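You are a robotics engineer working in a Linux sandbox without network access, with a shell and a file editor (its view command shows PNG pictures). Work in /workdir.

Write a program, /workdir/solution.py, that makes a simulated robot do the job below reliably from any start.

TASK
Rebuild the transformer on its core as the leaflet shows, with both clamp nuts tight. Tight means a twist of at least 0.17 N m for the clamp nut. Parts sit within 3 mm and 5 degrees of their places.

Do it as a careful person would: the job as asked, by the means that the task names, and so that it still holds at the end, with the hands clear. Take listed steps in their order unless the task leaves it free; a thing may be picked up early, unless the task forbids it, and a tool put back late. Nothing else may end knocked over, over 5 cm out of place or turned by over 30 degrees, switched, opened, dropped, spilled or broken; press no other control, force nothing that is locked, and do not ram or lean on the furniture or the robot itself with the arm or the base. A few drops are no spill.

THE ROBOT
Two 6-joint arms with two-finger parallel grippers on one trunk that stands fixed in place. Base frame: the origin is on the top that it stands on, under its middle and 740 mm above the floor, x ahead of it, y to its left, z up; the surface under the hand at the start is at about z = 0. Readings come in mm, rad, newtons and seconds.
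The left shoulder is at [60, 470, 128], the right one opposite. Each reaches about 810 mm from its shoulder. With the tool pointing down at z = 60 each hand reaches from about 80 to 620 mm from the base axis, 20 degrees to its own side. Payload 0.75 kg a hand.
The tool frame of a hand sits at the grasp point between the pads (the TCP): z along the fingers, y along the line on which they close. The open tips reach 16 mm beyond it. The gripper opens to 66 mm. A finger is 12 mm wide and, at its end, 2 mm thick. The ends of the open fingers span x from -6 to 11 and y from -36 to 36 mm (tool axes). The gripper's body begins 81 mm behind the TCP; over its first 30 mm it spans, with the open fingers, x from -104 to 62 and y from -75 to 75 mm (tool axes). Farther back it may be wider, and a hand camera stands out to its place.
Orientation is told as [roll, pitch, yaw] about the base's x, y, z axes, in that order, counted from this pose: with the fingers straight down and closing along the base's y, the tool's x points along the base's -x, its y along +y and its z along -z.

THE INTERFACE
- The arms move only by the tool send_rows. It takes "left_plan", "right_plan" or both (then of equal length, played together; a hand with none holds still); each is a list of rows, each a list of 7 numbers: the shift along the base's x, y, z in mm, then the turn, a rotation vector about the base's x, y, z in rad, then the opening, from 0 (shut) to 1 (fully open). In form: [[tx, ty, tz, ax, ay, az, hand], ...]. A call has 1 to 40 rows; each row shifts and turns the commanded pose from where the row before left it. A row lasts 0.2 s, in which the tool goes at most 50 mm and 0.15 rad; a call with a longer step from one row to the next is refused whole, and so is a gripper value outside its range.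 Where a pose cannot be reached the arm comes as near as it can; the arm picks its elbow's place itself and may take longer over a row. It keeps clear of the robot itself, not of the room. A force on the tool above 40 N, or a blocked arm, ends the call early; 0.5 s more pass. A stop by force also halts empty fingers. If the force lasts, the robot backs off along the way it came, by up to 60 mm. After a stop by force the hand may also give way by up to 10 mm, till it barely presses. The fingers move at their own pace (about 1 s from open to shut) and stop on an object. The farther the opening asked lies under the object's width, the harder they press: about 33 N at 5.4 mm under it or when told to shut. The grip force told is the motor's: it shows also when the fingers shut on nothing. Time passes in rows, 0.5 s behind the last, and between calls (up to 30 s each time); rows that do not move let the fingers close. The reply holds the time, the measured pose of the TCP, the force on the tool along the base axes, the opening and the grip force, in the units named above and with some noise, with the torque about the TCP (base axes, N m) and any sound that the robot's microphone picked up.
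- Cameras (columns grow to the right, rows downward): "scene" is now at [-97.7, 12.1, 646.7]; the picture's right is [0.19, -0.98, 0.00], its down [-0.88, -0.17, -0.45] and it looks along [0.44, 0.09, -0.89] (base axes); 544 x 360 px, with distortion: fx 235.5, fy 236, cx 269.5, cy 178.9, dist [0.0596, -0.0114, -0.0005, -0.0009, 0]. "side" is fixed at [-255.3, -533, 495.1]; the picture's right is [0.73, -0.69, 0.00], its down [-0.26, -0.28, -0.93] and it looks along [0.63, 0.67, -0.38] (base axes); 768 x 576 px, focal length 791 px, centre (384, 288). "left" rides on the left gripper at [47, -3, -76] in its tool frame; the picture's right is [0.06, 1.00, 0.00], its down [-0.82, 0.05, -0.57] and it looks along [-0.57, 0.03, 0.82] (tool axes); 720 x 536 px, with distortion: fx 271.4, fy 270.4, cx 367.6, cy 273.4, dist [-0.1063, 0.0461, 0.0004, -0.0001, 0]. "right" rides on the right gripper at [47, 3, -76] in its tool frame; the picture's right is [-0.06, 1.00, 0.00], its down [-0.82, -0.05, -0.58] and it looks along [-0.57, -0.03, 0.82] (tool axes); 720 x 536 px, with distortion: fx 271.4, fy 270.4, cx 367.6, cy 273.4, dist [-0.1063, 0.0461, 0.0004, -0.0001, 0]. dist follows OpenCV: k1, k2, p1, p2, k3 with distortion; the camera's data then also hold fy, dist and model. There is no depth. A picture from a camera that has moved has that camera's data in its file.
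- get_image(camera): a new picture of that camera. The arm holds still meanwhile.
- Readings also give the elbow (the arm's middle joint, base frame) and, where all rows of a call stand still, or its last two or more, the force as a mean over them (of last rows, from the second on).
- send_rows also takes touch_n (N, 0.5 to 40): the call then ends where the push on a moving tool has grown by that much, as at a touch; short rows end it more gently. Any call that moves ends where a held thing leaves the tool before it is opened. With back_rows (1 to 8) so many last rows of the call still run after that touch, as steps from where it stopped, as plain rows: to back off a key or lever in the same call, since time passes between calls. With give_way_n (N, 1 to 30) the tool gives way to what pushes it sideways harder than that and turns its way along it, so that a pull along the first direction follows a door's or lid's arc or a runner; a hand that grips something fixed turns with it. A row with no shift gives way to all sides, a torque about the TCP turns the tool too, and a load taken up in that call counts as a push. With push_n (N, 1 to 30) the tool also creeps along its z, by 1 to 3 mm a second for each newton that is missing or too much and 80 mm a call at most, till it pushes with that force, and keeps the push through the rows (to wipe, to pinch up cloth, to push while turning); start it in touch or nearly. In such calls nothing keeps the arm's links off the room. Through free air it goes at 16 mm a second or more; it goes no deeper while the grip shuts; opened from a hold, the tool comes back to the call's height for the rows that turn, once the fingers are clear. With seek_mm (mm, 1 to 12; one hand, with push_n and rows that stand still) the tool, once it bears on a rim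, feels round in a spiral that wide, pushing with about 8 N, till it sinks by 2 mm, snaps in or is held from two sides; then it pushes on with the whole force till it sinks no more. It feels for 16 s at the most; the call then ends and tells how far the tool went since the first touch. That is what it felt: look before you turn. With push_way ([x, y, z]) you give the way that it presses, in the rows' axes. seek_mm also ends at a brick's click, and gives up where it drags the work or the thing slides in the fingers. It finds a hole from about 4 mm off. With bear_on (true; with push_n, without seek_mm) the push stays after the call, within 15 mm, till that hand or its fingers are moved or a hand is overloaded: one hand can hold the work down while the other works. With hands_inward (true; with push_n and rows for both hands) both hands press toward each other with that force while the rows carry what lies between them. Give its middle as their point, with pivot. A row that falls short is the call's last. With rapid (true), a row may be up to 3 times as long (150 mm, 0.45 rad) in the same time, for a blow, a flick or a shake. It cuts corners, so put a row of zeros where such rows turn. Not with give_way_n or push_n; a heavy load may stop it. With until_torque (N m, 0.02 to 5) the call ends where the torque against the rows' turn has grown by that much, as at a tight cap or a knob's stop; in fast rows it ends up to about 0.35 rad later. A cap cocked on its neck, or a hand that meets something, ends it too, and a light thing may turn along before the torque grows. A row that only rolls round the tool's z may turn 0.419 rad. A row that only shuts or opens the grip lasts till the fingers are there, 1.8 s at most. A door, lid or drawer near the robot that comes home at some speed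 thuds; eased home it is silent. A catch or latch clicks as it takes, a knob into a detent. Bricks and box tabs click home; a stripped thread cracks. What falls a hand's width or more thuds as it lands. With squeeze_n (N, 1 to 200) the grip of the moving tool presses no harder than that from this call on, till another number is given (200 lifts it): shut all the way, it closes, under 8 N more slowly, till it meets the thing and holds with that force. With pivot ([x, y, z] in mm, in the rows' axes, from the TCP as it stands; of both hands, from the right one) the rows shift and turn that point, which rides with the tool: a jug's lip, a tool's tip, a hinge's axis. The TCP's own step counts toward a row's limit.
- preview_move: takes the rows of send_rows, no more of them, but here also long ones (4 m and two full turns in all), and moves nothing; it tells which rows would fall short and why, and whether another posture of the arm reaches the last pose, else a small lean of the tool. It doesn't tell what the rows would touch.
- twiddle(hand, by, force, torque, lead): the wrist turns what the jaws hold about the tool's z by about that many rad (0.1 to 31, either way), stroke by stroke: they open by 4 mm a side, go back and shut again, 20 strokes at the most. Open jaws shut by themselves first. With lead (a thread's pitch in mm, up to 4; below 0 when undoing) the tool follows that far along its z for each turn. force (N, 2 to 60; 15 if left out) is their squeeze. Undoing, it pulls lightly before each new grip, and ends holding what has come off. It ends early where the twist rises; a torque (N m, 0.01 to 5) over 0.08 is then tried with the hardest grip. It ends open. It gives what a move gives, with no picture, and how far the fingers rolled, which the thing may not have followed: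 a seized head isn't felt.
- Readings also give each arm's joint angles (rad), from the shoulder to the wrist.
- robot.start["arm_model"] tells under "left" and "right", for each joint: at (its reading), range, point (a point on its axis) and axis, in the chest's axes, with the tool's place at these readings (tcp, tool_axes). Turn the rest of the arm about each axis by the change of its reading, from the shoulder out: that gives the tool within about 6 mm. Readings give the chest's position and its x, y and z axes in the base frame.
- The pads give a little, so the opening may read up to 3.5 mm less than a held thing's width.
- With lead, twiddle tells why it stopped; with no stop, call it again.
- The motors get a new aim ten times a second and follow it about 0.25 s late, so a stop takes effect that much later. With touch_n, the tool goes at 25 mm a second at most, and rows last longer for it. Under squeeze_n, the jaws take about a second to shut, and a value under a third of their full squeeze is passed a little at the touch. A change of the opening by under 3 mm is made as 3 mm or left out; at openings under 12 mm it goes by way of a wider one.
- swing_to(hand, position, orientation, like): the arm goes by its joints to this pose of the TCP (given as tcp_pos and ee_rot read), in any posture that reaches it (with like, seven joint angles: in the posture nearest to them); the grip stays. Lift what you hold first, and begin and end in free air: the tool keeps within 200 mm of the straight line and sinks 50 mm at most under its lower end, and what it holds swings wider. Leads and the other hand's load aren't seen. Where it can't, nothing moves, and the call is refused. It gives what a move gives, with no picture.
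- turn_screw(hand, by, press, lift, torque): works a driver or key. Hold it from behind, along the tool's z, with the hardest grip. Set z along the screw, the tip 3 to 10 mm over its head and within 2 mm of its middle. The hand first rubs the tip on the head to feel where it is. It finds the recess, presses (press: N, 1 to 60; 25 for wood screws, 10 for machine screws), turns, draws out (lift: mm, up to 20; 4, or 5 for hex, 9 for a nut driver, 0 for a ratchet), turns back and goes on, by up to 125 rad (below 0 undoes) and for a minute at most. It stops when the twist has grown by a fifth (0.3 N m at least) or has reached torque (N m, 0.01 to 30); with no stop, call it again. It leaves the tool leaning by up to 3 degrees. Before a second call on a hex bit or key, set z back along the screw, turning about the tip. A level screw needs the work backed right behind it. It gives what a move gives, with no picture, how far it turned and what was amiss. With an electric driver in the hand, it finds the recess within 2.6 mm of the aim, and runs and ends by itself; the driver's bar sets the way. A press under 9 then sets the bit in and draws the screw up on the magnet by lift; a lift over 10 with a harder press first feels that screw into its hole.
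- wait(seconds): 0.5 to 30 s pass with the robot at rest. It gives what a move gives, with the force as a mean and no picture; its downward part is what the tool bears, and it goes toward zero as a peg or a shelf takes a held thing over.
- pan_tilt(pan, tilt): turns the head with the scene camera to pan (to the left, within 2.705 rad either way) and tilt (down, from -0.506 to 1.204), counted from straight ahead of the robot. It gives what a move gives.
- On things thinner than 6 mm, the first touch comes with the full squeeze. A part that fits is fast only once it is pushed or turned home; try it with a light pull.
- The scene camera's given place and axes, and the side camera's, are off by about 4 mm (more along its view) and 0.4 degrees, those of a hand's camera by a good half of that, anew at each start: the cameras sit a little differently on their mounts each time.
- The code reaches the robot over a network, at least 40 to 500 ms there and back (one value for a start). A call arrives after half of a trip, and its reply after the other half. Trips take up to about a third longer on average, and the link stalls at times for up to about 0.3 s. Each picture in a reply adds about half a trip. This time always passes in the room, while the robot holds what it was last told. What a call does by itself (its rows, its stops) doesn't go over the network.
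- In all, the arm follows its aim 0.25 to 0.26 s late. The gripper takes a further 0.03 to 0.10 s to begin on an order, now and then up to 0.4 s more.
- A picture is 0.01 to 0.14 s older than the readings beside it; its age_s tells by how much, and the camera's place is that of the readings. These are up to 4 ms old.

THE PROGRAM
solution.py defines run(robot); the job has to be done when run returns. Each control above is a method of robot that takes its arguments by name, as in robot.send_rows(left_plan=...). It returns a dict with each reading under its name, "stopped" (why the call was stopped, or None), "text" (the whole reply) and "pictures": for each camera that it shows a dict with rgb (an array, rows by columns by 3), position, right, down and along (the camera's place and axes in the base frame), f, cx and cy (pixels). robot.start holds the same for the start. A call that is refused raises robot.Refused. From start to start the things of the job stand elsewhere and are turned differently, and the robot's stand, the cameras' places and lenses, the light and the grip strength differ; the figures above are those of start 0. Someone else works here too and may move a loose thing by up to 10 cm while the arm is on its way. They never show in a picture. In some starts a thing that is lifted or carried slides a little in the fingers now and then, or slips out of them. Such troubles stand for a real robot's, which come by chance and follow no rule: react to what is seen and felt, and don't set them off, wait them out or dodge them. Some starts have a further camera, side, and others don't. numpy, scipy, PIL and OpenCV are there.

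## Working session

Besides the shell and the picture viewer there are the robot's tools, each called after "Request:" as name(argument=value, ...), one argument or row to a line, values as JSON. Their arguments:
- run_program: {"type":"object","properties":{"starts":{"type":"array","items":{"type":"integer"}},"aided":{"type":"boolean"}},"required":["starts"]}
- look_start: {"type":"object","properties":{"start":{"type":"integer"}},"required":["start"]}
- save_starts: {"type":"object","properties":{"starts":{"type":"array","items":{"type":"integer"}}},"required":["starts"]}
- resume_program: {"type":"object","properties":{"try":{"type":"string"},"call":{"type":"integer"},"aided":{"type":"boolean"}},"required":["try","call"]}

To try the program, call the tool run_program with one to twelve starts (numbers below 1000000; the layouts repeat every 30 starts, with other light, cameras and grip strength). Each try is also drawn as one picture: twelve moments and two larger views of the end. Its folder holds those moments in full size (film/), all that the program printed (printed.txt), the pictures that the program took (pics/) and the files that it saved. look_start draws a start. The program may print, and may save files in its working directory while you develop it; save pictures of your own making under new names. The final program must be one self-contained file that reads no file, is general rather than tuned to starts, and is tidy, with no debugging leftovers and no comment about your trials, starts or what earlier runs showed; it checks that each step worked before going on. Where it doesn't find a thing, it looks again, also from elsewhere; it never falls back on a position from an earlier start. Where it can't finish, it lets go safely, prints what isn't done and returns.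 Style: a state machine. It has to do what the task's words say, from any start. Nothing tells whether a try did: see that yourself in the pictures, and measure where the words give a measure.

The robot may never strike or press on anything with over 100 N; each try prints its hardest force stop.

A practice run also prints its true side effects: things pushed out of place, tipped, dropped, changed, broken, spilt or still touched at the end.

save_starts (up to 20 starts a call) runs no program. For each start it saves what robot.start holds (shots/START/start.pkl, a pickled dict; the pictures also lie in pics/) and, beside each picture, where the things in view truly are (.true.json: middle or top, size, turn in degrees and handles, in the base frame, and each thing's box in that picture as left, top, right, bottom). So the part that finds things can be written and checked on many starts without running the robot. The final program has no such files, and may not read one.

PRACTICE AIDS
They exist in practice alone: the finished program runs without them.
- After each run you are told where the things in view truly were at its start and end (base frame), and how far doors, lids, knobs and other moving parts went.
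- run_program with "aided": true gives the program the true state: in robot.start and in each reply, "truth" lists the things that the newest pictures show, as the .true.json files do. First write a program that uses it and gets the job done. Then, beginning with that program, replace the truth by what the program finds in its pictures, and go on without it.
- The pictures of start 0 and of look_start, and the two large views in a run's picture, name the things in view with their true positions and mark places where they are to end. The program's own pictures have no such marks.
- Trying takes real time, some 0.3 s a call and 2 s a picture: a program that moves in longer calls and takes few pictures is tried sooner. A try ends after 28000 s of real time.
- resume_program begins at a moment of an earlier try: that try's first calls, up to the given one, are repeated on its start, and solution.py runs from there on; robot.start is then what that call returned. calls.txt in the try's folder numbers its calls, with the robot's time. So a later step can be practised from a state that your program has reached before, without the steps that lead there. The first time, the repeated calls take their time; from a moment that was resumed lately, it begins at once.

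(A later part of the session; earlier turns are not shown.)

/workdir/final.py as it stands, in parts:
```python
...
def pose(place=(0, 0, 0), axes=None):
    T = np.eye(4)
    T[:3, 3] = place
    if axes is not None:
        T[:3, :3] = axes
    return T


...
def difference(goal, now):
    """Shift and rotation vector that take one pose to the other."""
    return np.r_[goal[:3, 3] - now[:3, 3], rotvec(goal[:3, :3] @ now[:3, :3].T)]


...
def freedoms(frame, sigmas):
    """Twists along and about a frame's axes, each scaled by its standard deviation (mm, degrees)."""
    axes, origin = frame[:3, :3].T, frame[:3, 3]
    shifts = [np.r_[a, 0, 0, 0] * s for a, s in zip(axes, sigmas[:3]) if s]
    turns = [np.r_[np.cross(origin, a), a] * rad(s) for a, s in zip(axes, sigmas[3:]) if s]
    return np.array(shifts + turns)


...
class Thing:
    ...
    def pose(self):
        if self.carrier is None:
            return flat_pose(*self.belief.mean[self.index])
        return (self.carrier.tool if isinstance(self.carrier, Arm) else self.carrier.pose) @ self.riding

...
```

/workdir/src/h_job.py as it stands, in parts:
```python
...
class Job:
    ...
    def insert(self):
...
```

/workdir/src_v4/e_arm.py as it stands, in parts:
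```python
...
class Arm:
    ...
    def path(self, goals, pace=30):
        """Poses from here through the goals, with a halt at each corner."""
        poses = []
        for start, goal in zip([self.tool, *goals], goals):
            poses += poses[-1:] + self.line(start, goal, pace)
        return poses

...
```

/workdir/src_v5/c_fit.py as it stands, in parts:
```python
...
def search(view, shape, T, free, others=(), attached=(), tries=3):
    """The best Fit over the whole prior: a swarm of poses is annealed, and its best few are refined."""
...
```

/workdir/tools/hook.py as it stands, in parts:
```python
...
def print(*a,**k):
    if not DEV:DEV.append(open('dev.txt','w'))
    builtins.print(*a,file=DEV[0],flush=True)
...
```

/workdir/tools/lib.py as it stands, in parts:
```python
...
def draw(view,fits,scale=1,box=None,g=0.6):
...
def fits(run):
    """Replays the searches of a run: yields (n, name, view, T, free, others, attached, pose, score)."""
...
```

```bash
cd /workdir; awk '/== RUN_NUT/{f=1} f' runs/042_start43/dev.txt | grep -E "^==|!!|roll \[[0-9]\.[0-9]+\] .*at|STROKE|nut on core|judge" | grep -v "roll \[0.[12]" | cut -c1-260 | sed -n 1,110p; python tools/t67.py 042
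```

```text
== RUN_NUT call 411 744s t=669 
    roll [2.84]  at 2.80 [263.9 111.6 122.6] F [ 1 -3  3] tw 0.04 lead 0.005 ore 53/-72/0 bar 92/108/0 nut 109/-17/0 op 23.0 
    nut on core [-67.59  -0.08 101.74] gap 5.55
    roll [5.59]  at 2.80 [259.3 112.8 122.1] F [ 1 -5  0] tw 0.02 lead 0.002 ore 53/-73/0 bar 92/107/0 nut 109/22/0 op 23.0 
    nut on core [-67.47   0.14 100.94] gap 4.66
    roll [5.6]  at 2.80 [254.5 112.4 122.1] F [ 3 -8 -1] tw -0.01 lead 0.006 ore 53/-75/0 bar 92/105/0 nut 108/60/0 op 23.0 
    nut on core [-67.78   0.51 101.21] gap 3.77
    roll [5.61]  at 2.79 [255.3 111.6 120.2] F [-2  2  4] tw 0.04 lead 0.005 ore 53/-75/0 bar 92/105/0 nut 107/100/0 op 23.0 
    nut on core [-67.46   0.24  99.56] gap 2.88
    roll [5.59]  at 2.79 [254.8 111.7 120.2] F [ 2 -7  0] tw -0.02 lead 0.002 ore 53/-75/0 bar 92/105/0 nut 106/141/0 op 23.0 
    nut on core [-67.46   0.1   98.5 ] gap 1.99
    roll [5.6]  at 2.79 [250.5 111.8 119.8] F [ 1 -5  0] tw 0.01 lead 0.003 ore 53/-76/0 bar 92/104/0 nut 105/-180/0 op 23.0 
    nut on core [-67.58   0.48  98.02] gap 1.10
    roll [5.61]  at 2.80 [251.3 111.3 118.2] F [ 3 -7  1] tw 0.04 lead 0.001 ore 53/-76/0 bar 92/104/0 nut 104/-141/0 op 23.0 
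    nut on core [-67.47   0.29  96.66] gap 0.21
== CHECK call 506 923s t=828 
    judge nut True [ 0.4  0.  -0.1]
== PLAN call 507 925s t=828 
== TAKE call 507 926s t=828 ('right', 'nut', '', array([ 413., -128.]), 'lean 0', array([230.,   0.]), '2.6')
== SET_DOWN call 519 940s t=848 
== PLAN call 527 953s t=860 
== TAKE call 527 953s t=860 ('left', 'nut', '', array([230.,  -2.]), 'lean 0', 'seat', '0.0')
== CARRY call 537 968s t=880 
!! CARRY: the part slipped out of the fingers
== RECOVER call 538 971s t=882 
== SURVEY call 541 973s t=886 
== PLAN call 543 977s t=891 
== IDENTIFY call 543 977s t=891 
== PLAN call 549 995s t=909 
== TAKE call 549 995s t=909 ('right', 'nut upside down', '', array([197., -41.]), 'lean 46', array([186., -34.]), '4.4')
== SET_DOWN call 558 1008s t=922 
== SURVEY call 570 1029s t=940 
== PLAN call 572 1033s t=946 
== IDENTIFY call 572 1033s t=946 
== PLAN call 578 1050s t=963 
== TAKE call 578 1050s t=963 ('right', 'nut on edge', '', array([186., -42.]), 'lean 46', array([178., -40.]), '4.6')
== SET_DOWN call 586 1061s t=977 
== SURVEY call 597 1078s t=994 
== PLAN call 599 1083s t=1000 
== IDENTIFY call 599 1083s t=1000 
== PLAN call 605 1101s t=1018 
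== TAKE call 605 1101s t=1018 ('left', 'nut', '', array([191., -43.]), 'lean 0', 'seat', '0.0')
== CARRY call 614 1116s t=1038 
== ALIGN call 617 1126s t=1045 
== INSERT call 622 1134s t=1049 
    judge nut True [-0.1 -0.   5.2]
== RUN_NUT call 627 1144s t=1056 
    roll [2.93]  at 2.78 [219. 243. 122.] F [ 2 -2 10] tw 0.05 lead 0.018 ore 53/-76/0 bar 92/104/0 nut 104/-140/0 nut 109/-115/0 op 23.0 
    nut on core [ 68.27  -0.09 101.79] gap 5.54
    roll [5.6]  at 2.78 [217.4 244.2 120.5] F [ 2 -1  1] tw 0.03 lead 0.018 ore 53/-76/0 bar 92/104/0 nut 104/-140/0 nut 109/-75/0 op 23.0 
    nut on core [ 68.25  -0.01 100.8 ] gap 4.65
    roll [5.6]  at 2.78 [218.6 243.4 119.5] F [ 1 -3  7] tw 0.08 lead 0.016 ore 53/-76/0 bar 92/104/0 nut 104/-140/0 nut 108/-35/0 op 23.0 
    nut on core [ 68.26  -0.04 100.02] gap 3.76
    roll [5.6]  at 2.78 [217.8 243.5 119. ] F [ 0 -2  4] tw -0.04 lead 0.015 ore 53/-76/0 bar 92/104/0 nut 104/-140/0 nut 107/5/0 op 23.0 
    nut on core [68.25 -0.04 99.1 ] gap 2.87
    roll [5.61]  at 2.79 [214.8 245.6 119. ] F [ 1 -4  1] tw 0.02 lead 0.011 ore 53/-75/0 bar 92/105/0 nut 104/-139/0 nut 106/44/0 op 23.0 
    nut on core [68.62  0.23 98.8 ] gap 1.98
    roll [5.59]  at 2.78 [214.  246.4 118.9] F [ 1 -4  1] tw -0.00 lead 0.012 ore 53/-74/0 bar 92/105/0 nut 104/-139/0 nut 105/84/0 op 23.0 
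!! RUN_NUT: the nut isn't where it was
== RECOVER call 687 1278s t=1168 
== SURVEY call 690 1281s t=1172 
== PLAN call 692 1284s t=1176 
== SEARCH call 692 1284s t=1176 
== PLAN call 694 1287s t=1179 
== SEARCH call 694 1287s t=1179 
    judge nut True [ 0.5 -0.5 -0.7]
== PLAN call 696 1290s t=1181 
== TAKE call 696 1290s t=1181 ('left', 'nut', '', array([252., 114.]), 'lean 0', 'seat', '0.1')
== RUN_NUT call 704 1300s t=1192 
== TIGHTEN call 705 1302s t=1193 
    nut on core [-67.83  -0.34  96.4 ] gap 0.21
  STROKE left sq33 (0.145,) 284:0.06 273:0.09 262:0.05 250:0.04 239:0.01 228:0.01 216:0.01 205:0.08 193:0.04 182:0.08 171:0.07 160:0.16 155:0.17 152:0.14 150:0.13 148:0.12 146:0.17 w-1.0 z100.0 30 calls
    nut on core [-67.91   0.15  96.07] gap 0.21
  STROKE left sq33 pressed 138:0.12 127:0.07 116:0.12 105:0.12 95:0.17 w1.1 z95.5 19 calls
    nut on core [-67.96   0.08  95.94] gap 0.21
  STROKE left sq33 pressed 89:0.13 78:0.17 68:0.17 58:0.19 49:0.23 w2.3 z95.3 18 calls
    nut on core [-67.98  -0.23  96.02] gap 0.21
  STROKE left sq33 (0.17,) 49:0.16 49:0.29 49:0.29 49:0.25 w-0.2 z99.5 17 calls
== CHECK call 792 1492s t=1322 
    judge nut True [-0.1 -0.2 -0.7]
== PLAN call 793 1493s t=1322 
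== TAKE call 793 1495s t=1322 ('left', 'nut', '', array([215., 246.]), 'lean 0', 'seat', '0.3')
== RUN_NUT call 801 1505s t=1336 
    roll [2.44] STOP at 0.44 [215.1 245.  116.3] F [ 0  0 -2] tw -0.22 lead 0.000 ore 53/-75/0 bar 92/106/1 nut 104/-26/0 nut 105/89/0 op 23.0 
    nut on core [68.29 -0.09 97.31] gap 1.08
    roll [5.54] STOP at -2.76 [214.6 246.9 118.1] F [0 1 0] tw -0.22 lead 0.000 ore 53/-75/0 bar 92/106/1 nut 104/-26/0 nut 105/93/0 op 23.0 
    nut on core [68.26 -0.1  97.39] gap 1.07
    roll [5.49] STOP at -2.75 [215.  246.9 118. ] F [ 0  2 -1] tw -0.17 lead 0.000 ore 53/-75/0 bar 92/106/1 nut 104/-26/0 nut 105/92/0 op 23.0 
    nut on core [68.32 -0.1  97.46] gap 1.06
    roll [5.43] STOP at -2.74 [214.8 246.7 117.5] F [ 1  1 -2] tw -0.22 lead 0.000 ore 53/-75/0 bar 92/106/1 nut 104/-26/0 nut 105/91/0 op 23.0 
    nut on core [68.26 -0.05 97.27] gap 1.05
    roll [5.37] STOP at -2.73 [214.7 247.2 117.2] F [ 0  0 -1] tw -0.21 lead 0.000 ore 53/-75/0 bar 92/106/1 nut 104/-26/0 nut 105/91/0 op 23.0 
    nut on core [68.24 -0.01 97.29] gap 1.04
    roll [5.29] STOP at -2.73 [214.6 247.1 117.6] F [ 0  1 -2] tw -0.16 lead 0.000 ore 53/-75/0 bar 92/106/1 nut 104/-26/0 nut 105/90/0 op 23.0 
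    nut on core [68.24 -0.06 97.26] gap 1.03
    roll [5.22] STOP at -2.74 [214.7 247.5 117.6] F [1 0 0] tw -0.22 lead 0.000 ore 53/-75/0 bar 92/106/1 nut 104/-26/0 nut 105/90/0 op 23.0 
    nut on core [68.24 -0.05 97.33] gap 1.02
    roll [5.16] STOP at -2.75 [214.7 246.8 118.9] F [ 0  1 -1] tw -0.22 lead 0.000 ore 53/-75/0 bar 92/106/1 nut 104/-26/0 nut 105/90/0 op 23.0 
    nut on core [68.25 -0.05 97.36] gap 1.01
    roll [5.12] STOP at -2.73 [214.6 247.6 118.1] F [ 0  0 -2] tw -0.19 lead 0.000 ore 53/-75/0 bar 92/106/1 nut 104/-26/0 nut 105/91/0 op 23.0 
    nut on core [68.24 -0.08 97.32] gap 1.00
    roll [5.06] STOP at -2.72 [214.5 248.4 118.6] F [0 1 0] tw -0.22 lead 0.000 ore 53/-75/0 bar 92/106/1 nut 104/-26/0 nut 105/91/0 op 23.0 
    nut on core [68.2  -0.07 97.29] gap 0.99
    roll [4.99] STOP at -2.72 [215.  246.3 118. ] F [ 0  0 -2] tw -0.21 lead 0.000 ore 53/-75/0 bar 92/106/1 nut 104/-26/0 nut 105/91/0 op 23.0 
    nut on core [68.21 -0.1  96.92] gap 0.98
    roll [4.92] STOP at -2.74 [214.8 247.1 117.8] F [ 0  1 -1] tw -0.26 lead 0.000 ore 53/-75/0 bar 92/106/1 nut 104/-26/0 nut 105/91/0 op 23.0 
    nut on core [68.19 -0.03 97.36] gap 0.97
!! RUN_NUT: the nut doesn't run down
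== RECOVER call 921 1663s t=1480 
== SURVEY call 924 1667s t=1484 
/042_start1 +1 c341 total 2184 deg end z in 103.75..104.18 start z 109.82..110.25
/042_start1 -1 c465 total 2346 deg end z in 103.50..103.71 start z 110.02..110.22
042_start42 +1 c336 total 2188 deg end z in 103.71..104.15 start z 109.79..110.23
042_start42 -1 c483 total 2289 deg end z in 103.51..103.91 start z 109.87..110.27
042_start43 +1 c407 total 2329 deg end z in 104.00..103.50 start z 110.47..109.97
042_start43 -1 c624 total 1760 deg end z in 104.96..105.49 start z 109.85..110.38
042_start44 +1 c334 total 2192 deg end z in 103.69..104.13 start z 109.78..110.22
042_start44 -1 c464 total 2293 deg end z in 103.50..103.92 start z 109.87..110.29
042_start45 -1 c346 total 2188 deg end z in 103.75..104.20 start z 109.83..110.28
042_start45 +1 c479 total 2293 deg end z in 103.51..103.91 start z 109.88..110.28
042_start46 -1 c298 total 2194 deg end z in 103.70..104.14 start z 109.79..110.24
042_start46 +1 c387 total 2287 deg end z in 103.50..103.94 start z 109.86..110.29
042_start47 +1 c365 total 2196 deg end z in 103.73..104.18 start z 109.83..110.28
042_start47 -1 c499 total 2294 deg end z in 103.50..103.92 start z 109.88..110.30
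042_start48 +1 c347 total 2193 deg end z in 103.69..104.13 start z 109.78..110.22
042_start48 -1 c469 total 2288 deg end z in 103.50..103.93 start z 109.86..110.29
042_start49 -1 c328 total 2185 deg end z in 103.81..104.21 start z 109.88..110.28
042_start49 +1 c449 total 2274 deg end z in 103.56..103.99 start z 109.87..110.31
/042_start5 -1 c389 total 2187 deg end z in 103.79..104.20 start z 109.87..110.28
/042_start5 +1 c509 total 2291 deg end z in 103.50..103.86 start z 109.86..110.22
042_start50 -1 c340 total 2186 deg end z in 103.71..104.14 start z 109.78..110.21
042_start50 +1 c450 total 2293 deg end z in 103.52..103.93 start z 109.89..110.30
042_start51 +1 c304 total 2178 deg end z in 103.79..104.23 start z 109.84..110.28
042_start51 -1 c421 total 2282 deg end z in 103.52..103.95 start z 109.86..110.29
```

```bash
cd /workdir && grep -n "isn't where" runs/042_start43/dev.txt; n=$(grep -n "RUN_NUT: the nut isn't where" runs/042_start43/dev.txt | cut -d: -f1); sed -n "$((n-28)),$((n+45))p" runs/042_start43/dev.txt | cut -c1-200
```

```text
894:!! RUN_NUT: the nut isn't where it was
    v304 c654 nut s0.67 n70 chi0 [-0.   0.3 -0.4  0.   0.   0. ]
    move [219 244 124] err [ 1.9 -1.2  2.4 -0.4  0.2 -0.1] F [ 0 -1  4] 
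    nudge True 2 calls [-0.19 -0.47  0.73] [ 0.   0.4 -0.3]
    closed True 23.0 32.9
    nut on core [ 68.26  -0.04 100.02] gap 3.76
    roll [5.6]  at 2.78 [217.8 243.5 119. ] F [ 0 -2  4] tw -0.04 lead 0.015 ore 53/-76/0 bar 92/104/0 nut 104/-140/0 nut 107/5/0 op 23.0 
    move [219 244 135] err [ 1.5 -0.6  1.3 -0.  -0.3  0.3] F [-1 -1 -5] 
    roll [-5.6]  at -2.78 [220.  241.7 138.8] F [ 3 -4  0] tw 0.02 lead 0.009 ore 53/-76/0 bar 92/104/0 nut 104/-140/0 nut 107/5/0 op 44.1 
    v305 c664 core s0.79 n102 chi0 [-0. -0. -0. -0.  0.  0.]
    v306 c664 nut s0.68 n70 chi0 [-0.   0.2 -0.5  0.   0.   0. ]
    move [219 244 123] err [ 1.6 -2.2  1.8 -0.3  0.2 -0.2] F [ 1 -1  4] 
    nudge True 5 calls [-0.05 -0.23  0.06] [ 0.3  0.7 -0.1]
    closed True 23.0 32.5
    nut on core [68.25 -0.04 99.1 ] gap 2.87
    roll [5.61]  at 2.79 [214.8 245.6 119. ] F [ 1 -4  1] tw 0.02 lead 0.011 ore 53/-75/0 bar 92/105/0 nut 104/-139/0 nut 106/44/0 op 23.0 
    move [219 243 134] err [ 1.9 -0.2  0.6 -0.5  0.1  0.1] F [ 0  0 -5] 
    roll [-5.6]  at -2.78 [220.6 241.3 137.8] F [ 3 -5  0] tw -0.04 lead 0.009 ore 53/-75/0 bar 92/105/0 nut 104/-139/0 nut 106/44/0 op 44.1 
    v307 c677 core s0.72 n102 chi10 [-1.2  1.4  0.1  0.1  0.1  0.8]
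    v308 c677 nut s0.59 n72 chi2 [-0.4  0.5  0.1  0.   0.   0. ]
    move [217 245 123] err [ 2.1 -1.5  3.3 -0.3 -0.   0. ] F [1 0 4] 
    nudge True 2 calls [-0.12 -0.81  0.83] [ 0.2  0.3 -0.3]
    closed True 23.0 32.9
    nut on core [68.62  0.23 98.8 ] gap 1.98
    roll [5.59]  at 2.78 [214.  246.4 118.9] F [ 1 -4  1] tw -0.00 lead 0.012 ore 53/-74/0 bar 92/105/0 nut 104/-139/0 nut 105/84/0 op 23.0 
    move [217 244 134] err [ 1.5 -0.9  0.2 -0.1  0.   0.6] F [ 1  0 -6] 
    roll [-5.6]  at -2.78 [217.4 241.9 138.7] F [ 4 -5  0] tw -0.01 lead 0.011 ore 53/-74/0 bar 92/105/0 nut 104/-139/0 nut 105/84/0 op 44.1 
    v309 c687 core s0.61 n102 chi5 [-1.  -0.4  0.  -0.   0.1  0.7]
    v310 c687 nut s0.29 n72 chi2 [-0.   0.3  3.9  0.   0.   0. ]
!! RUN_NUT: the nut isn't where it was
== RECOVER call 687 1278s t=1168 
    move [217 242 190] err [ 1.4 -1.2  0.2 -0.6 -0.4  0.1] F [ 1 -1 -5] 
== SURVEY call 690 1281s t=1172 
    move [330 451 230] err [-0.8 -0.5 -0.5 -0.5 -1.4 -0.1] F [ 1 -1 -4] 
== PLAN call 692 1284s t=1176 
== SEARCH call 692 1284s t=1176 
    move [185 289 200] err [  0.7  -0.8  -0.5 -14.   -9.5  -0. ] F [0 1 0] 
== PLAN call 694 1287s t=1179 
== SEARCH call 694 1287s t=1179 
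    move [199 238 200] err [ 0.2  0.1 -0.9 -3.1 -2.2 -0.2] F [-3  5 -3] 
    v311 c696 core s0.70 n236 chi10 [-1.6  2.8 -0.4  0.2  0.1  0.5]
    v312 c696 nut s0.70 n64 chi0 [ 0.3  0.6 -0.7  0.9 -0.5 -0. ]
    judge nut True [ 0.5 -0.5 -0.7]
== PLAN call 696 1290s t=1181 
== TAKE call 696 1290s t=1181 ('left', 'nut', '', array([252., 114.]), 'lean 0', 'seat', '0.1')
    move [252 114 178] err [-0.2  0.6  0.4  0.4  0.5 -0. ] F [-4  8 -2] 
    v313 c698 core s0.79 n134 chi2 [-0.7  0.8 -0.   0.1  0.1 -0.1]
    v314 c698 nut s0.68 n65 chi0 [-0.  -0.1 -0.3  0.1  0.1 -0. ]
    move [251 114 138] err [-0.1  2.1 -2.2 -0.2  0.1  0.3] F [ 1 -2  3] 
    v315 c700 core s0.78 n101 chi1 [-0.5  0.5  0.   0.1  0.  -0. ]
    v316 c700 nut s0.66 n69 chi0 [-0.  -0.1  0.4  0.1  0.  -0. ]
    move [251 114 132] err [0.9 0.5 2.3 0.1 0.  0.2] F [ 2 -2  3] 
    move [251 114 120] err [-0.1 -0.1 -1.5  0.1  0.  -0. ] F [1 0 3] 
    nudge True 1 calls [-0.21  0.18 -0.65] [-0.2 -0.1 -0.3]
    closed True 23.0 32.8
== RUN_NUT call 704 1300s t=1192 
== TIGHTEN call 705 1302s t=1193 
    move [251 113 133] err [ 0.1 -1.7  0.7 -0.4 -0.3  0. ] F [ 1 -2 -4] 
    roll [-1.74]  at -1.48 [251.7 111.7 135.1] F [ 4 -6 -1] tw -0.04 lead 0.014 ore 53/-74/0 bar 92/105/0 nut 104/-138/0 nut 105/84/0 op 44.1 
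    v317 c710 core s0.70 n215 chi1 [ 0.1  0.9  0.1  0.1 -0.  -0. ]
    v318 c710 nut s0.62 n70 chi1 [ 0.3  0.3 -0.5  0.   0.   0. ]
    move [252 115 120] err [ 0.9 -0.9  0.3  0.4 -0.2 -0.3] F [ 2 -1  3] 
    nudge True 6 calls [ 0.3  -0.05  0.42] [ 0.4 -0.1 -0.2]
    closed True 22.6 33.4
    nut on core [-67.83  -0.34  96.4 ] gap 0.21
    roll [0.2]  at -1.30 [252.2 115.3 117.6] F [ 4 -8  0] tw 0.06 lead 0.001 ore 53/-74/0 bar 92/105/0 nut 104/-150/0 nut 105/84/0 op 22.6 
    roll [0.2]  at -1.10 [252.3 115.  117.6] F [ 3 -3 -2] tw 0.09 lead 0.002 ore 53/-74/0 bar 92/105/0 nut 104/-161/0 nut 105/84/0 op 22.6 
    roll [0.2]  at -0.91 [252.1 114.9 117.6] F [ 3 -3 -1] tw 0.05 lead 0.007 ore 53/-74/0 bar 92/105/0 nut 104/-172/0 nut 105/84/0 op 22.6 
    roll [0.2]  at -0.71 [252.  114.7 117.6] F [ 4 -7  0] tw 0.04 lead 0.008 ore 53/-74/0 bar 92/105/0 nut 104/176/0 nut 105/84/0 op 22.6 
    roll [0.2]  at -0.50 [251.6 114.6 117.9] F [ 3 -4 -4] tw 0.01 lead 0.000 ore 53/-75/0 bar 92/105/0 nut 104/164/0 nut 105/84/0 op 23.0 
    roll [0.2]  at -0.31 [251.3 114.6 118.2] F [ 2 -5 -4] tw 0.01 lead 0.002 ore 54/-75/0 bar 92/105/0 nut 105/153/0 nut 105/84/0 op 23.0 
    roll [0.2]  at -0.11 [250.9 114.4 118.2] F [ 2 -4 -4] tw 0.01 lead 0.008 ore 53/-75/0 bar 93/105/0 nut 104/141/0 nut 105/84/0 op 23.0 
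    roll [0.2]  at 0.08 [250.7 114.3 118.2] F [ 0  0 -6] tw 0.08 lead 0.013 ore 53/-75/0 bar 93/105/0 nut 104/130/0 nut 105/84/0 op 23.0 
    roll [0.2]  at 0.28 [250.5 113.9 118. ] F [ 3 -7 -4] tw 0.04 lead 0.014 ore 53/-75/0 bar 93/105/0 nut 104/118/0 nut 105/84/0 op 23.0 
    roll [0.2]  at 0.48 [250.2 113.8 117.8] F [ 1 -4 -5] tw 0.08 lead 0.021 ore 53/-75/0 bar 92/105/0 nut 104/107/0 nut 105/84/0 op 23.0 
```

```bash
cd /workdir && ls -d runs/03[4-9]* runs/040*; python tools/t67.py 034 035 036 037 038 039 040 2>&1 | tail; for d in runs/03[5-9]* runs/040*; do echo "### $d"; head -c 1500 $d/printed.txt | cut -c1-300 | head -12; done
```

```text
runs/034_start21
runs/035_start21
runs/036_start21
runs/037_start21
runs/038_start21
runs/039_start14
runs/039_start21
runs/040_start21
036_start21 -1 c1 total 0 deg end z in 0.00..999.00 start z 0.00..999.00
036_start21 +1 c1 total 227 deg end z in 103.50..104.44 start z 104.13..105.08
037_start21 -1 c1 total -1 deg end z in 0.00..999.00 start z 0.00..999.00
037_start21 +1 c1 total 237 deg end z in 103.50..104.42 start z 104.16..105.08
038_start21 -1 c1 total 161 deg end z in -0.45..998.55 start z 0.00..999.00
038_start21 +1 c1 total 270 deg end z in 103.50..103.50 start z 104.25..104.25
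039_start14 -1 c47 total 2174 deg end z in 103.83..103.98 start z 109.87..110.02
039_start21 -1 c48 total 2151 deg end z in 103.87..104.09 start z 109.84..110.07
040_start21 -1 c1 total 81 deg end z in -0.22..998.77 start z 0.00..999.00
040_start21 +1 c1 total 173 deg end z in -0.48..998.52 start z 0.00..999.00
### runs/035_start21
slow 334:0.09(0.0) 320:0.09(0.2) 305:0.11(0.2) 291:0.09(0.3) 277:0.13(0.4) 263:0.10(0.5) 249:0.17(0.3) 244:0.14(-0.5) 244:0.18(-0.9) 238:0.18(-2.6) | 238:0.15(0.4) 238:0.17(0.5)
over nut 238.0 at -1.50 tw 0.04 F [ 2  2 -1] nut in tool [ 0.1 -0.3  2.6] tilt [-0.1 -0.2] op 17.2 t 971.3 []
push10 nut 238.0 at -1.50 tw -0.03 F [ 3  2 13] nut in tool [ 0.8  2.1 -0.5] tilt [-0.4 -1.9] op 18.3 t 974.2 []
push28 nut 238.0 at -1.50 tw 0.01 F [-4 -3 22] nut in tool [ 5.1  6.  -0.6] tilt [-0.9 -4.3] op 17.2 t 976.8 []
roll nut 238.0 at -1.31 tw 0.09 F [-2 -3 31] nut in tool [ 4.5  6.8 -0.5] tilt [-1.7 -4.6] op 17.8 t 978.5 []
up nut 238.0 at -1.30 tw 0.02 F [-3 -4 -2] nut in tool [ 2.5 -0.1 12.7] tilt [-0.5 -0.9] op 17.2 t 980.0 []
c638 Not done: a nut isn't tightened
real 98 s
### runs/036_start21
slow 334:0.01(-0.7) 319:0.09(-0.8) 305:0.07(-0.7) 291:0.09(-0.7) 277:0.11(-0.7) 263:0.11(-0.6) 249:0.17(-0.7) 243:0.11(-0.5) 242:0.18(-0.5) 237:0.21(-1.8) | 237:0.12(0.6) 236:0.17(0.5)
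gripped nut 236.0 a75 tw -0.02 F [ 1 -1  4] S [-0.3 -0.1  1.3] tilt [-0.1  0.2] op 23.1 
 dip nut 236.0 a75 tw -0.03 F [-4 -6  5] S [-0.3 -0.1  1.3] tilt [-0.1  0.2] op 23.1 
 dip nut 236.0 a75 tw -0.02 F [-6 -8  6] S [-0.3 -0.1  1.3] tilt [0.2 0.2] op 23.1 
 dip nut 236.0 a75 tw -0.02 F [-3 -5 11] S [-0.4 -0.2  1.3] tilt [0.2 0.2] op 23.1 
 dip nut 236.0 a75 tw -0.04 F [-2 -6 13] S [-0.2 -0.1  0.8] tilt [0.2 0.2] op 23.1 
 roll nut 231.0 a65 tw 0.07 F [-6 -9 10] S [ 0.4  0.  -0.8] tilt [0.4 0.1] op 23.1 
 roll nut 222.0 a55 tw 0.10 F [ 2  0 15] S [ 0.5  0.  -0.9] tilt [ 0.4 -0. ] op 23.1 
 roll nut 211.0 a45 tw 0.09 F [ 2  0 14] S [ 0.5 -0.1 -0.9] tilt [ 0.3 -0.1] op 23.1 
 roll nut 201.0 a34 tw 0.10 F [ 2  0 15] S [ 0.5 -0.1 -1. ] tilt [ 0.2 -0.1] op 23.1 
 roll nut 191.0 a24 tw 0.09 F [ 0 -1 17] S [ 0.4 -0.2 -0.9] tilt [ 0.2 -0.2] op 23.1 
 roll nut 181.0 a14 tw 0.12 F [ 2  0 14] S [ 0.4 -0.2 -0.9] tilt [ 0.2 -0.2] op 23.1 
### runs/037_start21
slow 334:0.05(0.7) 320:0.06(0.7) 306:0.10(0.8) 291:0.10(0.7) 278:0.11(0.8) 263:0.13(1.1) 250:0.13(1.0) 244:0.13(-0.3) 243:0.17(-0.7) 239:0.18(-2.6)
push12(4 dips) 239:0.15/10 229:0.06/9 219:0.07/9 209:0.08/9 199:0.12/9 188:0.14/12 S [ 0.5 -0.1 -0.9]
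free 188:0.12/0 188:0.19/0 188:0.16/0 188:0.15/0 188:0.18/0 188:0.18/0 S [ 1.6 -0.1  5.4]
push12(4 dips) 188:0.08/9 180:0.05/11 171:0.10/12 160:0.08/11 150:0.11/9 139:0.08/6 S [ 1.4 -0.6 -1. ]
free 140:0.16/4 140:0.18/2 140:0.15/0 140:0.15/0 140:0.21/0 140:0.15/2 S [ 0.8 -0.2  2. ]
push22(9 dips) 138:0.16/17 127:0.11/18 117:0.14/20 109:0.30/18 109:0.35/19 109:0.28/22 S [-0.6 -0.5 -1.1]
free 109:0.15/0 109:0.23/0 109:0.16/0 109:0.19/0 wander S [-5.7 -0.3  4.2]
push22(12 dips) 109:0.26/23 109:0.27/25 109:0.30/26 109:0.30/25 109:0.48/30 109:0.32/25 S [-2.7 -0.4 -1.2]
push22(10 dips) 109:0.21/22 109:0.26/22 109:0.30/24 109:0.39/27 109:0.46/25 109:0.29/29 S [-2.5 -0.4 -1.2]
push22(12 dips) 109:0.27/24 109:0.29/21 109:0.26/22 109:0.29/22 109:0.43/25 109:0.40/25 S [ 2.9 -0.4 -1.2]
free 109:0.17/2 109:0.24/3 109:0.22/4 109:0.22/8 wander S [-6.  -0.2  3.3]
undo 110:-0.12/4 110:-0.17/7 110:-0.20/6 110:-0.14/2 110:-0.17/5 110:-0.16/3 S [-0.5  0.3  1.3]
### runs/038_start21
c840 Done; the nuts hold 0.27 and 0.36 N m.
real 562 s
### runs/039_start14
h 96.95 true 104 12:0.04 358:0.05 343:0.02 328:0.03 313:0.04 298:0.04 283:0.05 268:0.01 253:0.03
h 96.85 true 104 239:0.06 224:0.09 210:0.26 203:0.24 201:0.27
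h 96.75 true 104 201:0.22 201:0.29 201:0.35
h 96.75 true 104 201:0.23 201:0.30 201:0.20 201:0.27 201:0.21
c182 Not done: a nut isn't tightened
real 256 s
### runs/039_start21
h 97.32 true 104 127:0.02 112:0.04 97:0.01 83:0.04 68:0.03 52:0.02 38:0.03 23:0.07 9:0.14 358:0.18
h 97.14 true 104 357:0.17 356:0.04
c173 TIGHTEN: the part slipped out of the fingers
h 95.84 true 104 356:0.14 355:0.18 355:0.10 355:0.21 355:0.14 355:0.19 355:0.16 355:0.16
c211 Not done: a nut isn't tightened
real 303 s
### runs/040_start21
c869 Done; the nuts hold 0.17 and 0.17 N m.
real 619 s
```

```bash
cd /workdir && cat > /tmp/r1.py <<'EOF'
import sys;sys.path.insert(0,'/workdir/tools')
from lib import *
np.set_printoptions(suppress=True,precision=2,linewidth=200)
K=np.array([1,1,1,57.3,57.3,57.3])
ims=[]
for n,name,v,T,free,o,a,P,sc in fits('042_start43'):
    if n in(307,309):
        for s in (0,0.5,1,2,4):
            fr=free if s==0 else np.linalg.cholesky(free.T@free+(lambda f:f.T@f)(freedoms(pose(T[:3,3]),(0.6*s,0.6*s,0,0,0,0.57*s)))).T
            f=search(v,SHAPES[name],T,fr,o,a);print(n,s,'%.2f'%f.score,difference(f.pose,T)*K)
            if n==309 and s in(0,2):ims.append(draw(v,[f],1.2))
    if n>309:break
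cv2.imwrite('/tmp/m.png',np.hstack(ims))
EOF
python /tmp/r1.py; sed -n 1,213p src/c_fit.py
```

```text
307 0 0.72 [-1.21  1.38  0.09  0.12  0.12  0.82]
307 0.5 0.75 [-1.14  1.49  0.06  0.11  0.09  0.96]
307 1 0.78 [-1.07  1.57  0.02  0.09  0.06  1.1 ]
307 2 0.80 [-1.07  1.75 -0.02  0.05  0.03  1.2 ]
307 4 0.80 [-1.08  1.84 -0.04  0.01  0.01  1.22]
309 0 0.61 [-0.96 -0.35  0.03 -0.04  0.1   0.68]
309 0.5 0.63 [-0.9  -0.31  0.01 -0.03  0.08  0.78]
309 1 0.77 [-1.51  2.23  0.    0.13  0.09  0.93]
309 2 0.79 [-1.55  2.49 -0.03  0.07  0.04  1.01]
309 4 0.80 [-1.59  2.63 -0.05  0.02  0.01  1.02]
# ---------------------------------------------------------------- fitting models to pictures

CHANNELS = np.array([[1 / 3, 1 / 3, 1 / 3], [1, 0, -1]])      # brightness and redness, from log colours
PIXEL_ORIGIN = -0.5                                           # the lens data count from a pixel's corner
EDGE_TRUST = 0.1                                              # neighbouring edge points err alike


class View:
    """A picture with its lens model; camera is its pose in the base frame."""

    def __init__(self, picture):
        self.rgb = cv2.GaussianBlur(np.asarray(picture["rgb"], np.float32), (0, 0), 0.6)
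        self.focal = np.array([picture["f"], picture.get("fy", picture["f"])])
        self.centre = np.array([picture["cx"], picture["cy"]]) + PIXEL_ORIGIN
        self.dist = np.array(picture.get("dist", np.zeros(5)), float)
        u, _, v = np.linalg.svd(np.array([picture["right"], picture["down"], picture["along"]]).T)
        self.camera = pose(picture["position"], u @ v)
        self.size = np.array(self.rgb.shape[1::-1])
        self.distances = None

    def distort(self, xy):
        k1, k2, p1, p2, k3 = self.dist
        x, y = xy[..., 0], xy[..., 1]
        r2 = np.minimum(x * x + y * y, 4.0)
        g = 1 + r2 * (k1 + r2 * (k2 + r2 * k3))
        return np.stack([x * g + 2 * p1 * x * y + p2 * (r2 + 2 * x * x),
                         y * g + p1 * (r2 + 2 * y * y) + 2 * p2 * x * y], -1)

    def project(self, points):
        local = apply(inverse(self.camera), points)
        return self.distort(local[..., :2] / np.maximum(local[..., 2:], 1.0)) * self.focal + self.centre

    def rays(self, pixels):
        seen = (np.asarray(pixels, float) - self.centre) / self.focal
        xy = seen.copy()
        for _ in range(12):
            xy += 0.9 * (seen - self.distort(xy))
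        return unit(np.concatenate([xy, np.ones_like(xy[..., :1])], -1)) @ self.camera[:3, :3].T

    def inside(self, pixels, margin=4):
        return ((pixels > margin) & (pixels < self.size - 1 - margin)).all(-1)

    def colours(self, pixels):
        """Colours at a two-dimensional array of pixel places."""
        return cv2.remap(self.rgb, pixels.astype(np.float32), None, cv2.INTER_LINEAR,
                         borderMode=cv2.BORDER_REPLICATE)


class Outline:
    """The edges of a posed shape that a view should show, given the other bodies round it."""

    def __init__(self, view, shape, T, others=()):
        eye = view.camera[:3, 3]
        edges = shape.edges
        sight = edges[:, :3] - apply(inverse(T), eye)
        front1, front2 = ((edges[:, k:k + 3] * sight).sum(1) < 0 for k in (6, 9))
        mark = edges[:, 12] > 0
        rounded = ((edges[:, 6:9] * edges[:, 9:12]).sum(1) > 0.8) & ~mark
        edges = edges[np.where(rounded, front1 != front2, front1 | front2)]
        points = apply(T, edges[:, :3])
        pixels = view.project(points)
        along = view.project(points + 0.5 * edges[:, 3:6] @ T[:3, :3].T) - pixels
        scale = view.focal[0] / norm(points - eye, axis=1)
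        keep = view.inside(pixels) & (norm(along, axis=1) > 0.1 * scale)
        spread = 2 * shape.spacing * norm(along[keep], axis=1)
        edges, points, pixels, along = edges[keep], points[keep], pixels[keep], unit(along[keep])
        across = np.c_[-along[:, 1], along[:, 0]]
        bodies = [(shape, T), *others]
        distance = norm(points - eye, axis=1)
        keep = cast(bodies, eye, unit(points - eye))[0] > distance - 1.5
        (d1, m1, n1), (d2, m2, n2) = (cast(bodies, eye, view.rays(pixels + s * across)) for s in (-0.8, 0.8))
        far1, far2 = np.minimum(d1, 1e4), np.minimum(d2, 1e4)
        keep &= (m1 != m2) | ((n1 * n2).sum(1) < 0.7) | (abs(far1 - far2) > 8) | (edges[:, 12] > 0)
        keep &= (np.minimum(d1, d2) > distance - 8) & (m1 != FINGER) & (m2 != FINGER)
        self.local, self.pixels = edges[keep, :3], pixels[keep]
        self.along, self.across = along[keep], across[keep]
        self.sides = np.c_[m1, m2][keep]
        self.mark = edges[keep, 12] > 0
        # sign tells which way the brightness (channel 0) or the redness (channel 1) must step, if known.
        before, after = self.sides.T
        self.channel = (REDNESS[before] != REDNESS[after]).astype(int)
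        brightening = DARK[before] * (after == TABLE) - DARK[after] * (before == TABLE)
        self.sign = np.where(self.channel, np.sign(REDNESS[after] - REDNESS[before]), brightening)
        # Crowded points count less, and so do lower edges, which contact shadows blur.
        self.worth = np.minimum(1, spread[keep] / 2) * np.where(edges[keep, 11] < -0.5, 0.4, 1)

    def __len__(self):
        return len(self.local)

    def find(self, view, span, count=4):
        """Offsets and strengths of the best steps in colour across each edge point."""
        offsets = np.arange(-span - 1, span + 1.1, 0.5)
        line = self.pixels[:, None] + offsets[:, None] * self.across[:, None]
        profile = sum(view.colours(line + s * self.along[:, None]) for s in (-1.5, 0, 1.5)) / 3
        step = profile[:, 2:] - profile[:, :-2]
        size = norm(step, axis=2)
        logs = np.log(profile + 15) @ CHANNELS.T
        way = np.take_along_axis(logs[:, 2:] - logs[:, :-2], self.channel[:, None, None], 2)[..., 0]
        way *= self.sign[:, None]
        before, middle, after = size[:, :-2], size[:, 1:-1], size[:, 2:]
        peaks = np.where((middle > before) & (middle >= after), middle, 0)
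        place = offsets[2:-2] + 0.25 * (before - after) / np.minimum(before - 2 * middle + after, -1e-6)
        contrast = peaks / (norm(profile[:, 2:-2], axis=2) + 30)
        contrast = np.where(self.sign[:, None] != 0, np.maximum(way[:, 1:-1], 0) * (peaks > 0), contrast)
        best = np.argsort(-contrast, axis=1)[:, :count]
        contrast = np.take_along_axis(contrast, best, 1)
        typical = np.where(self.sign != 0, 0.08, 0.03)[:, None]
        strength = contrast ** 2 / (contrast ** 2 + typical ** 2)
        return np.take_along_axis(place, best, 1), strength


class Fit:
    """A shape's pose fitted to a view. The pose moves by the twists in free, each with a unit prior."""

    def __init__(self, view, shape, T, free, others=(), attached=(), start=None, spans=(8, 4, 2.5)):
        self.amounts = np.zeros(len(free)) if start is None else np.array(start, float)
        self.score, self.count = 0.0, 0
        self.information = np.eye(len(free))
        for span in spans:
            self.pose = screw(self.amounts @ free) @ T
            self.outline = Outline(view, shape, self.pose, [*others, *((s, self.pose @ P) for s, P in attached)])
            if len(self.outline) < 12:
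                self.score = 0.0
                return
            self.settle(view, free, span)
        self.pose = screw(self.amounts @ free) @ T

    def settle(self, view, free, span):
        """Match edge points softly to the steps found, tightening the match as the pose converges."""
        outline = self.outline
        place, strength = outline.find(view, span)
        points = apply(self.pose, outline.local)
        moved = points + 1e-2 * (free[:, None, :3] + np.cross(free[:, None, 3:], points))
        J = ((view.project(moved) - outline.pixels) * outline.across).sum(2).T / 1e-2
        change = np.zeros(len(free))
        for sigma in np.geomspace(span / 2, max(0.6, span / 6), 8):
            error = place - (J @ change)[:, None]
            weight = strength * np.exp(-0.5 * (error / sigma) ** 2)
            weight *= outline.worth[:, None] / (weight.sum(1, keepdims=True) + 0.15)
            trust = EDGE_TRUST / sigma ** 2
            self.information = trust * (J.T * weight.sum(1)) @ J + np.eye(len(free))
            change += np.linalg.solve(self.information,
                                      trust * J.T @ (weight * error).sum(1) - self.amounts - change)
        self.amounts = self.amounts + change
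        error = place - (J @ change)[:, None]
        self.support = (strength * np.exp(-0.5 * (error / 0.8) ** 2)).max(1)
        self.score, self.count = float(np.average(self.support, weights=outline.worth)), outline.worth.sum()


def edge_distances(view):
    """For each channel and 16 directions, each pixel's distance to the nearest step up in that direction."""
    logs = np.log(cv2.GaussianBlur(view.rgb, (0, 0), 0.9) + 15) @ CHANNELS.T.astype(np.float32)
    maps = []
    for image, threshold in zip(cv2.split(logs), (130, 250)):
        dx, dy = (np.int16(cv2.Sobel(image, cv2.CV_32F, *d) * 1000) for d in ((1, 0), (0, 1)))
        edges = cv2.Canny(dx, dy, threshold / 2, threshold, L2gradient=True) > 0
        angle = np.arctan2(dy, dx)
        maps.append([cv2.distanceTransform(np.uint8(~(edges & (abs(wrap(angle - k * math.pi / 8)) < 0.33))),
                                           cv2.DIST_L2, 3) for k in range(16)])
    return np.array(maps)


def search(view, shape, T, free, others=(), attached=(), tries=3):
    """The best Fit over the whole prior: a swarm of poses is annealed, and its best few are refined."""
    outline = Outline(view, shape, T, [*others, *((s, T @ P) for s, P in attached)])
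    if len(outline) < 12:
        return Fit(view, shape, T, free, others, attached)
    if view.distances is None:
        view.distances = edge_distances(view)
    random = np.random.default_rng(len(outline))
    weight = np.where(outline.sign != 0, 1.0, 0.3) * outline.worth
    chosen = random.choice(len(outline), min(len(outline), 140), replace=False, p=weight / weight.sum())
    points, sign, channel = apply(T, outline.local[chosen]), outline.sign[chosen], outline.channel[chosen]
    ahead = view.rays(outline.pixels[chosen] + outline.along[chosen])
    ahead = view.camera[:3, 3] + ahead * norm(points - view.camera[:3, 3], axis=1, keepdims=True)

    def rate(swarm, blur):
        twists = swarm @ free
        v, w = twists[:, :3], twists[:, 3:]
        turn = Rotation.from_rotvec(w).as_matrix().transpose(0, 2, 1)
        shift = (v + np.cross(w, v) / 2 + np.cross(w, np.cross(w, v)) / 6)[:, None]
        pixels = view.project(points @ turn + shift)
        along = view.project(ahead @ turn + shift) - pixels
        way = np.rint(np.arctan2(along[..., 0], -along[..., 1]) * 8 / math.pi).astype(int)
        u, r = np.clip(np.rint(pixels), 0, view.size - 1).astype(int).transpose(2, 0, 1)
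        distance = np.minimum(np.where(sign >= 0, view.distances[channel, way % 16, r, u], 99),
                              np.where(sign <= 0, view.distances[channel, (way + 8) % 16, r, u], 99))
        match = np.where(view.inside(pixels), 1 / (1 + (distance / blur) ** 2), 0.25)
        return np.average(match, 1, weight[chosen]) - 0.003 * (swarm ** 2).sum(1)

    moved = points + 1e-2 * (free[:, None, :3] + np.cross(free[:, None, 3:], points))
    J = (view.project(moved) - view.project(points)).reshape(len(free), -1) / 1e-2
    metric = J @ J.T / len(points)
    swarm = random.normal(size=(3000, len(free))) * 1.2
    swarm[0] = 0
    for blur in (6, 4, 3, 2, 1.5):
        parents = swarm[np.argsort(-rate(swarm, blur))[:40]]
        spread = np.linalg.cholesky(np.linalg.inv(metric / (0.5 * blur) ** 2 + 4 * np.eye(len(free))))
        swarm = np.vstack([parents, np.repeat(parents, 15, 0) + random.normal(size=(600, len(free))) @ spread.T])
    starts = []
    for a in swarm[np.argsort(-rate(swarm, 1.5))[:200]]:
        if len(starts) < tries and all((a - b) @ metric @ (a - b) > 9 for b in starts):
            starts.append(a)
    fits = [Fit(view, shape, T, free, others, attached, a, spans=(5, 3, 2.5)) for a in starts]
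    merit = lambda fit: fit.score - 0.002 * fit.amounts @ fit.amounts
    if shape.repeat is not None:            # a stripe may have been taken for the edge
        best = max(fits, key=merit)
        step = np.linalg.solve(metric + np.eye(len(free)), J @ (
            view.project(points + best.pose[:3, :3] @ shape.repeat) - view.project(points)).ravel() / len(points))
        fits += [Fit(view, shape, T, free, others, attached, best.amounts + side * step, (3, 2.5)) for side in (1, -1)]
    return max(fits, key=merit)
```

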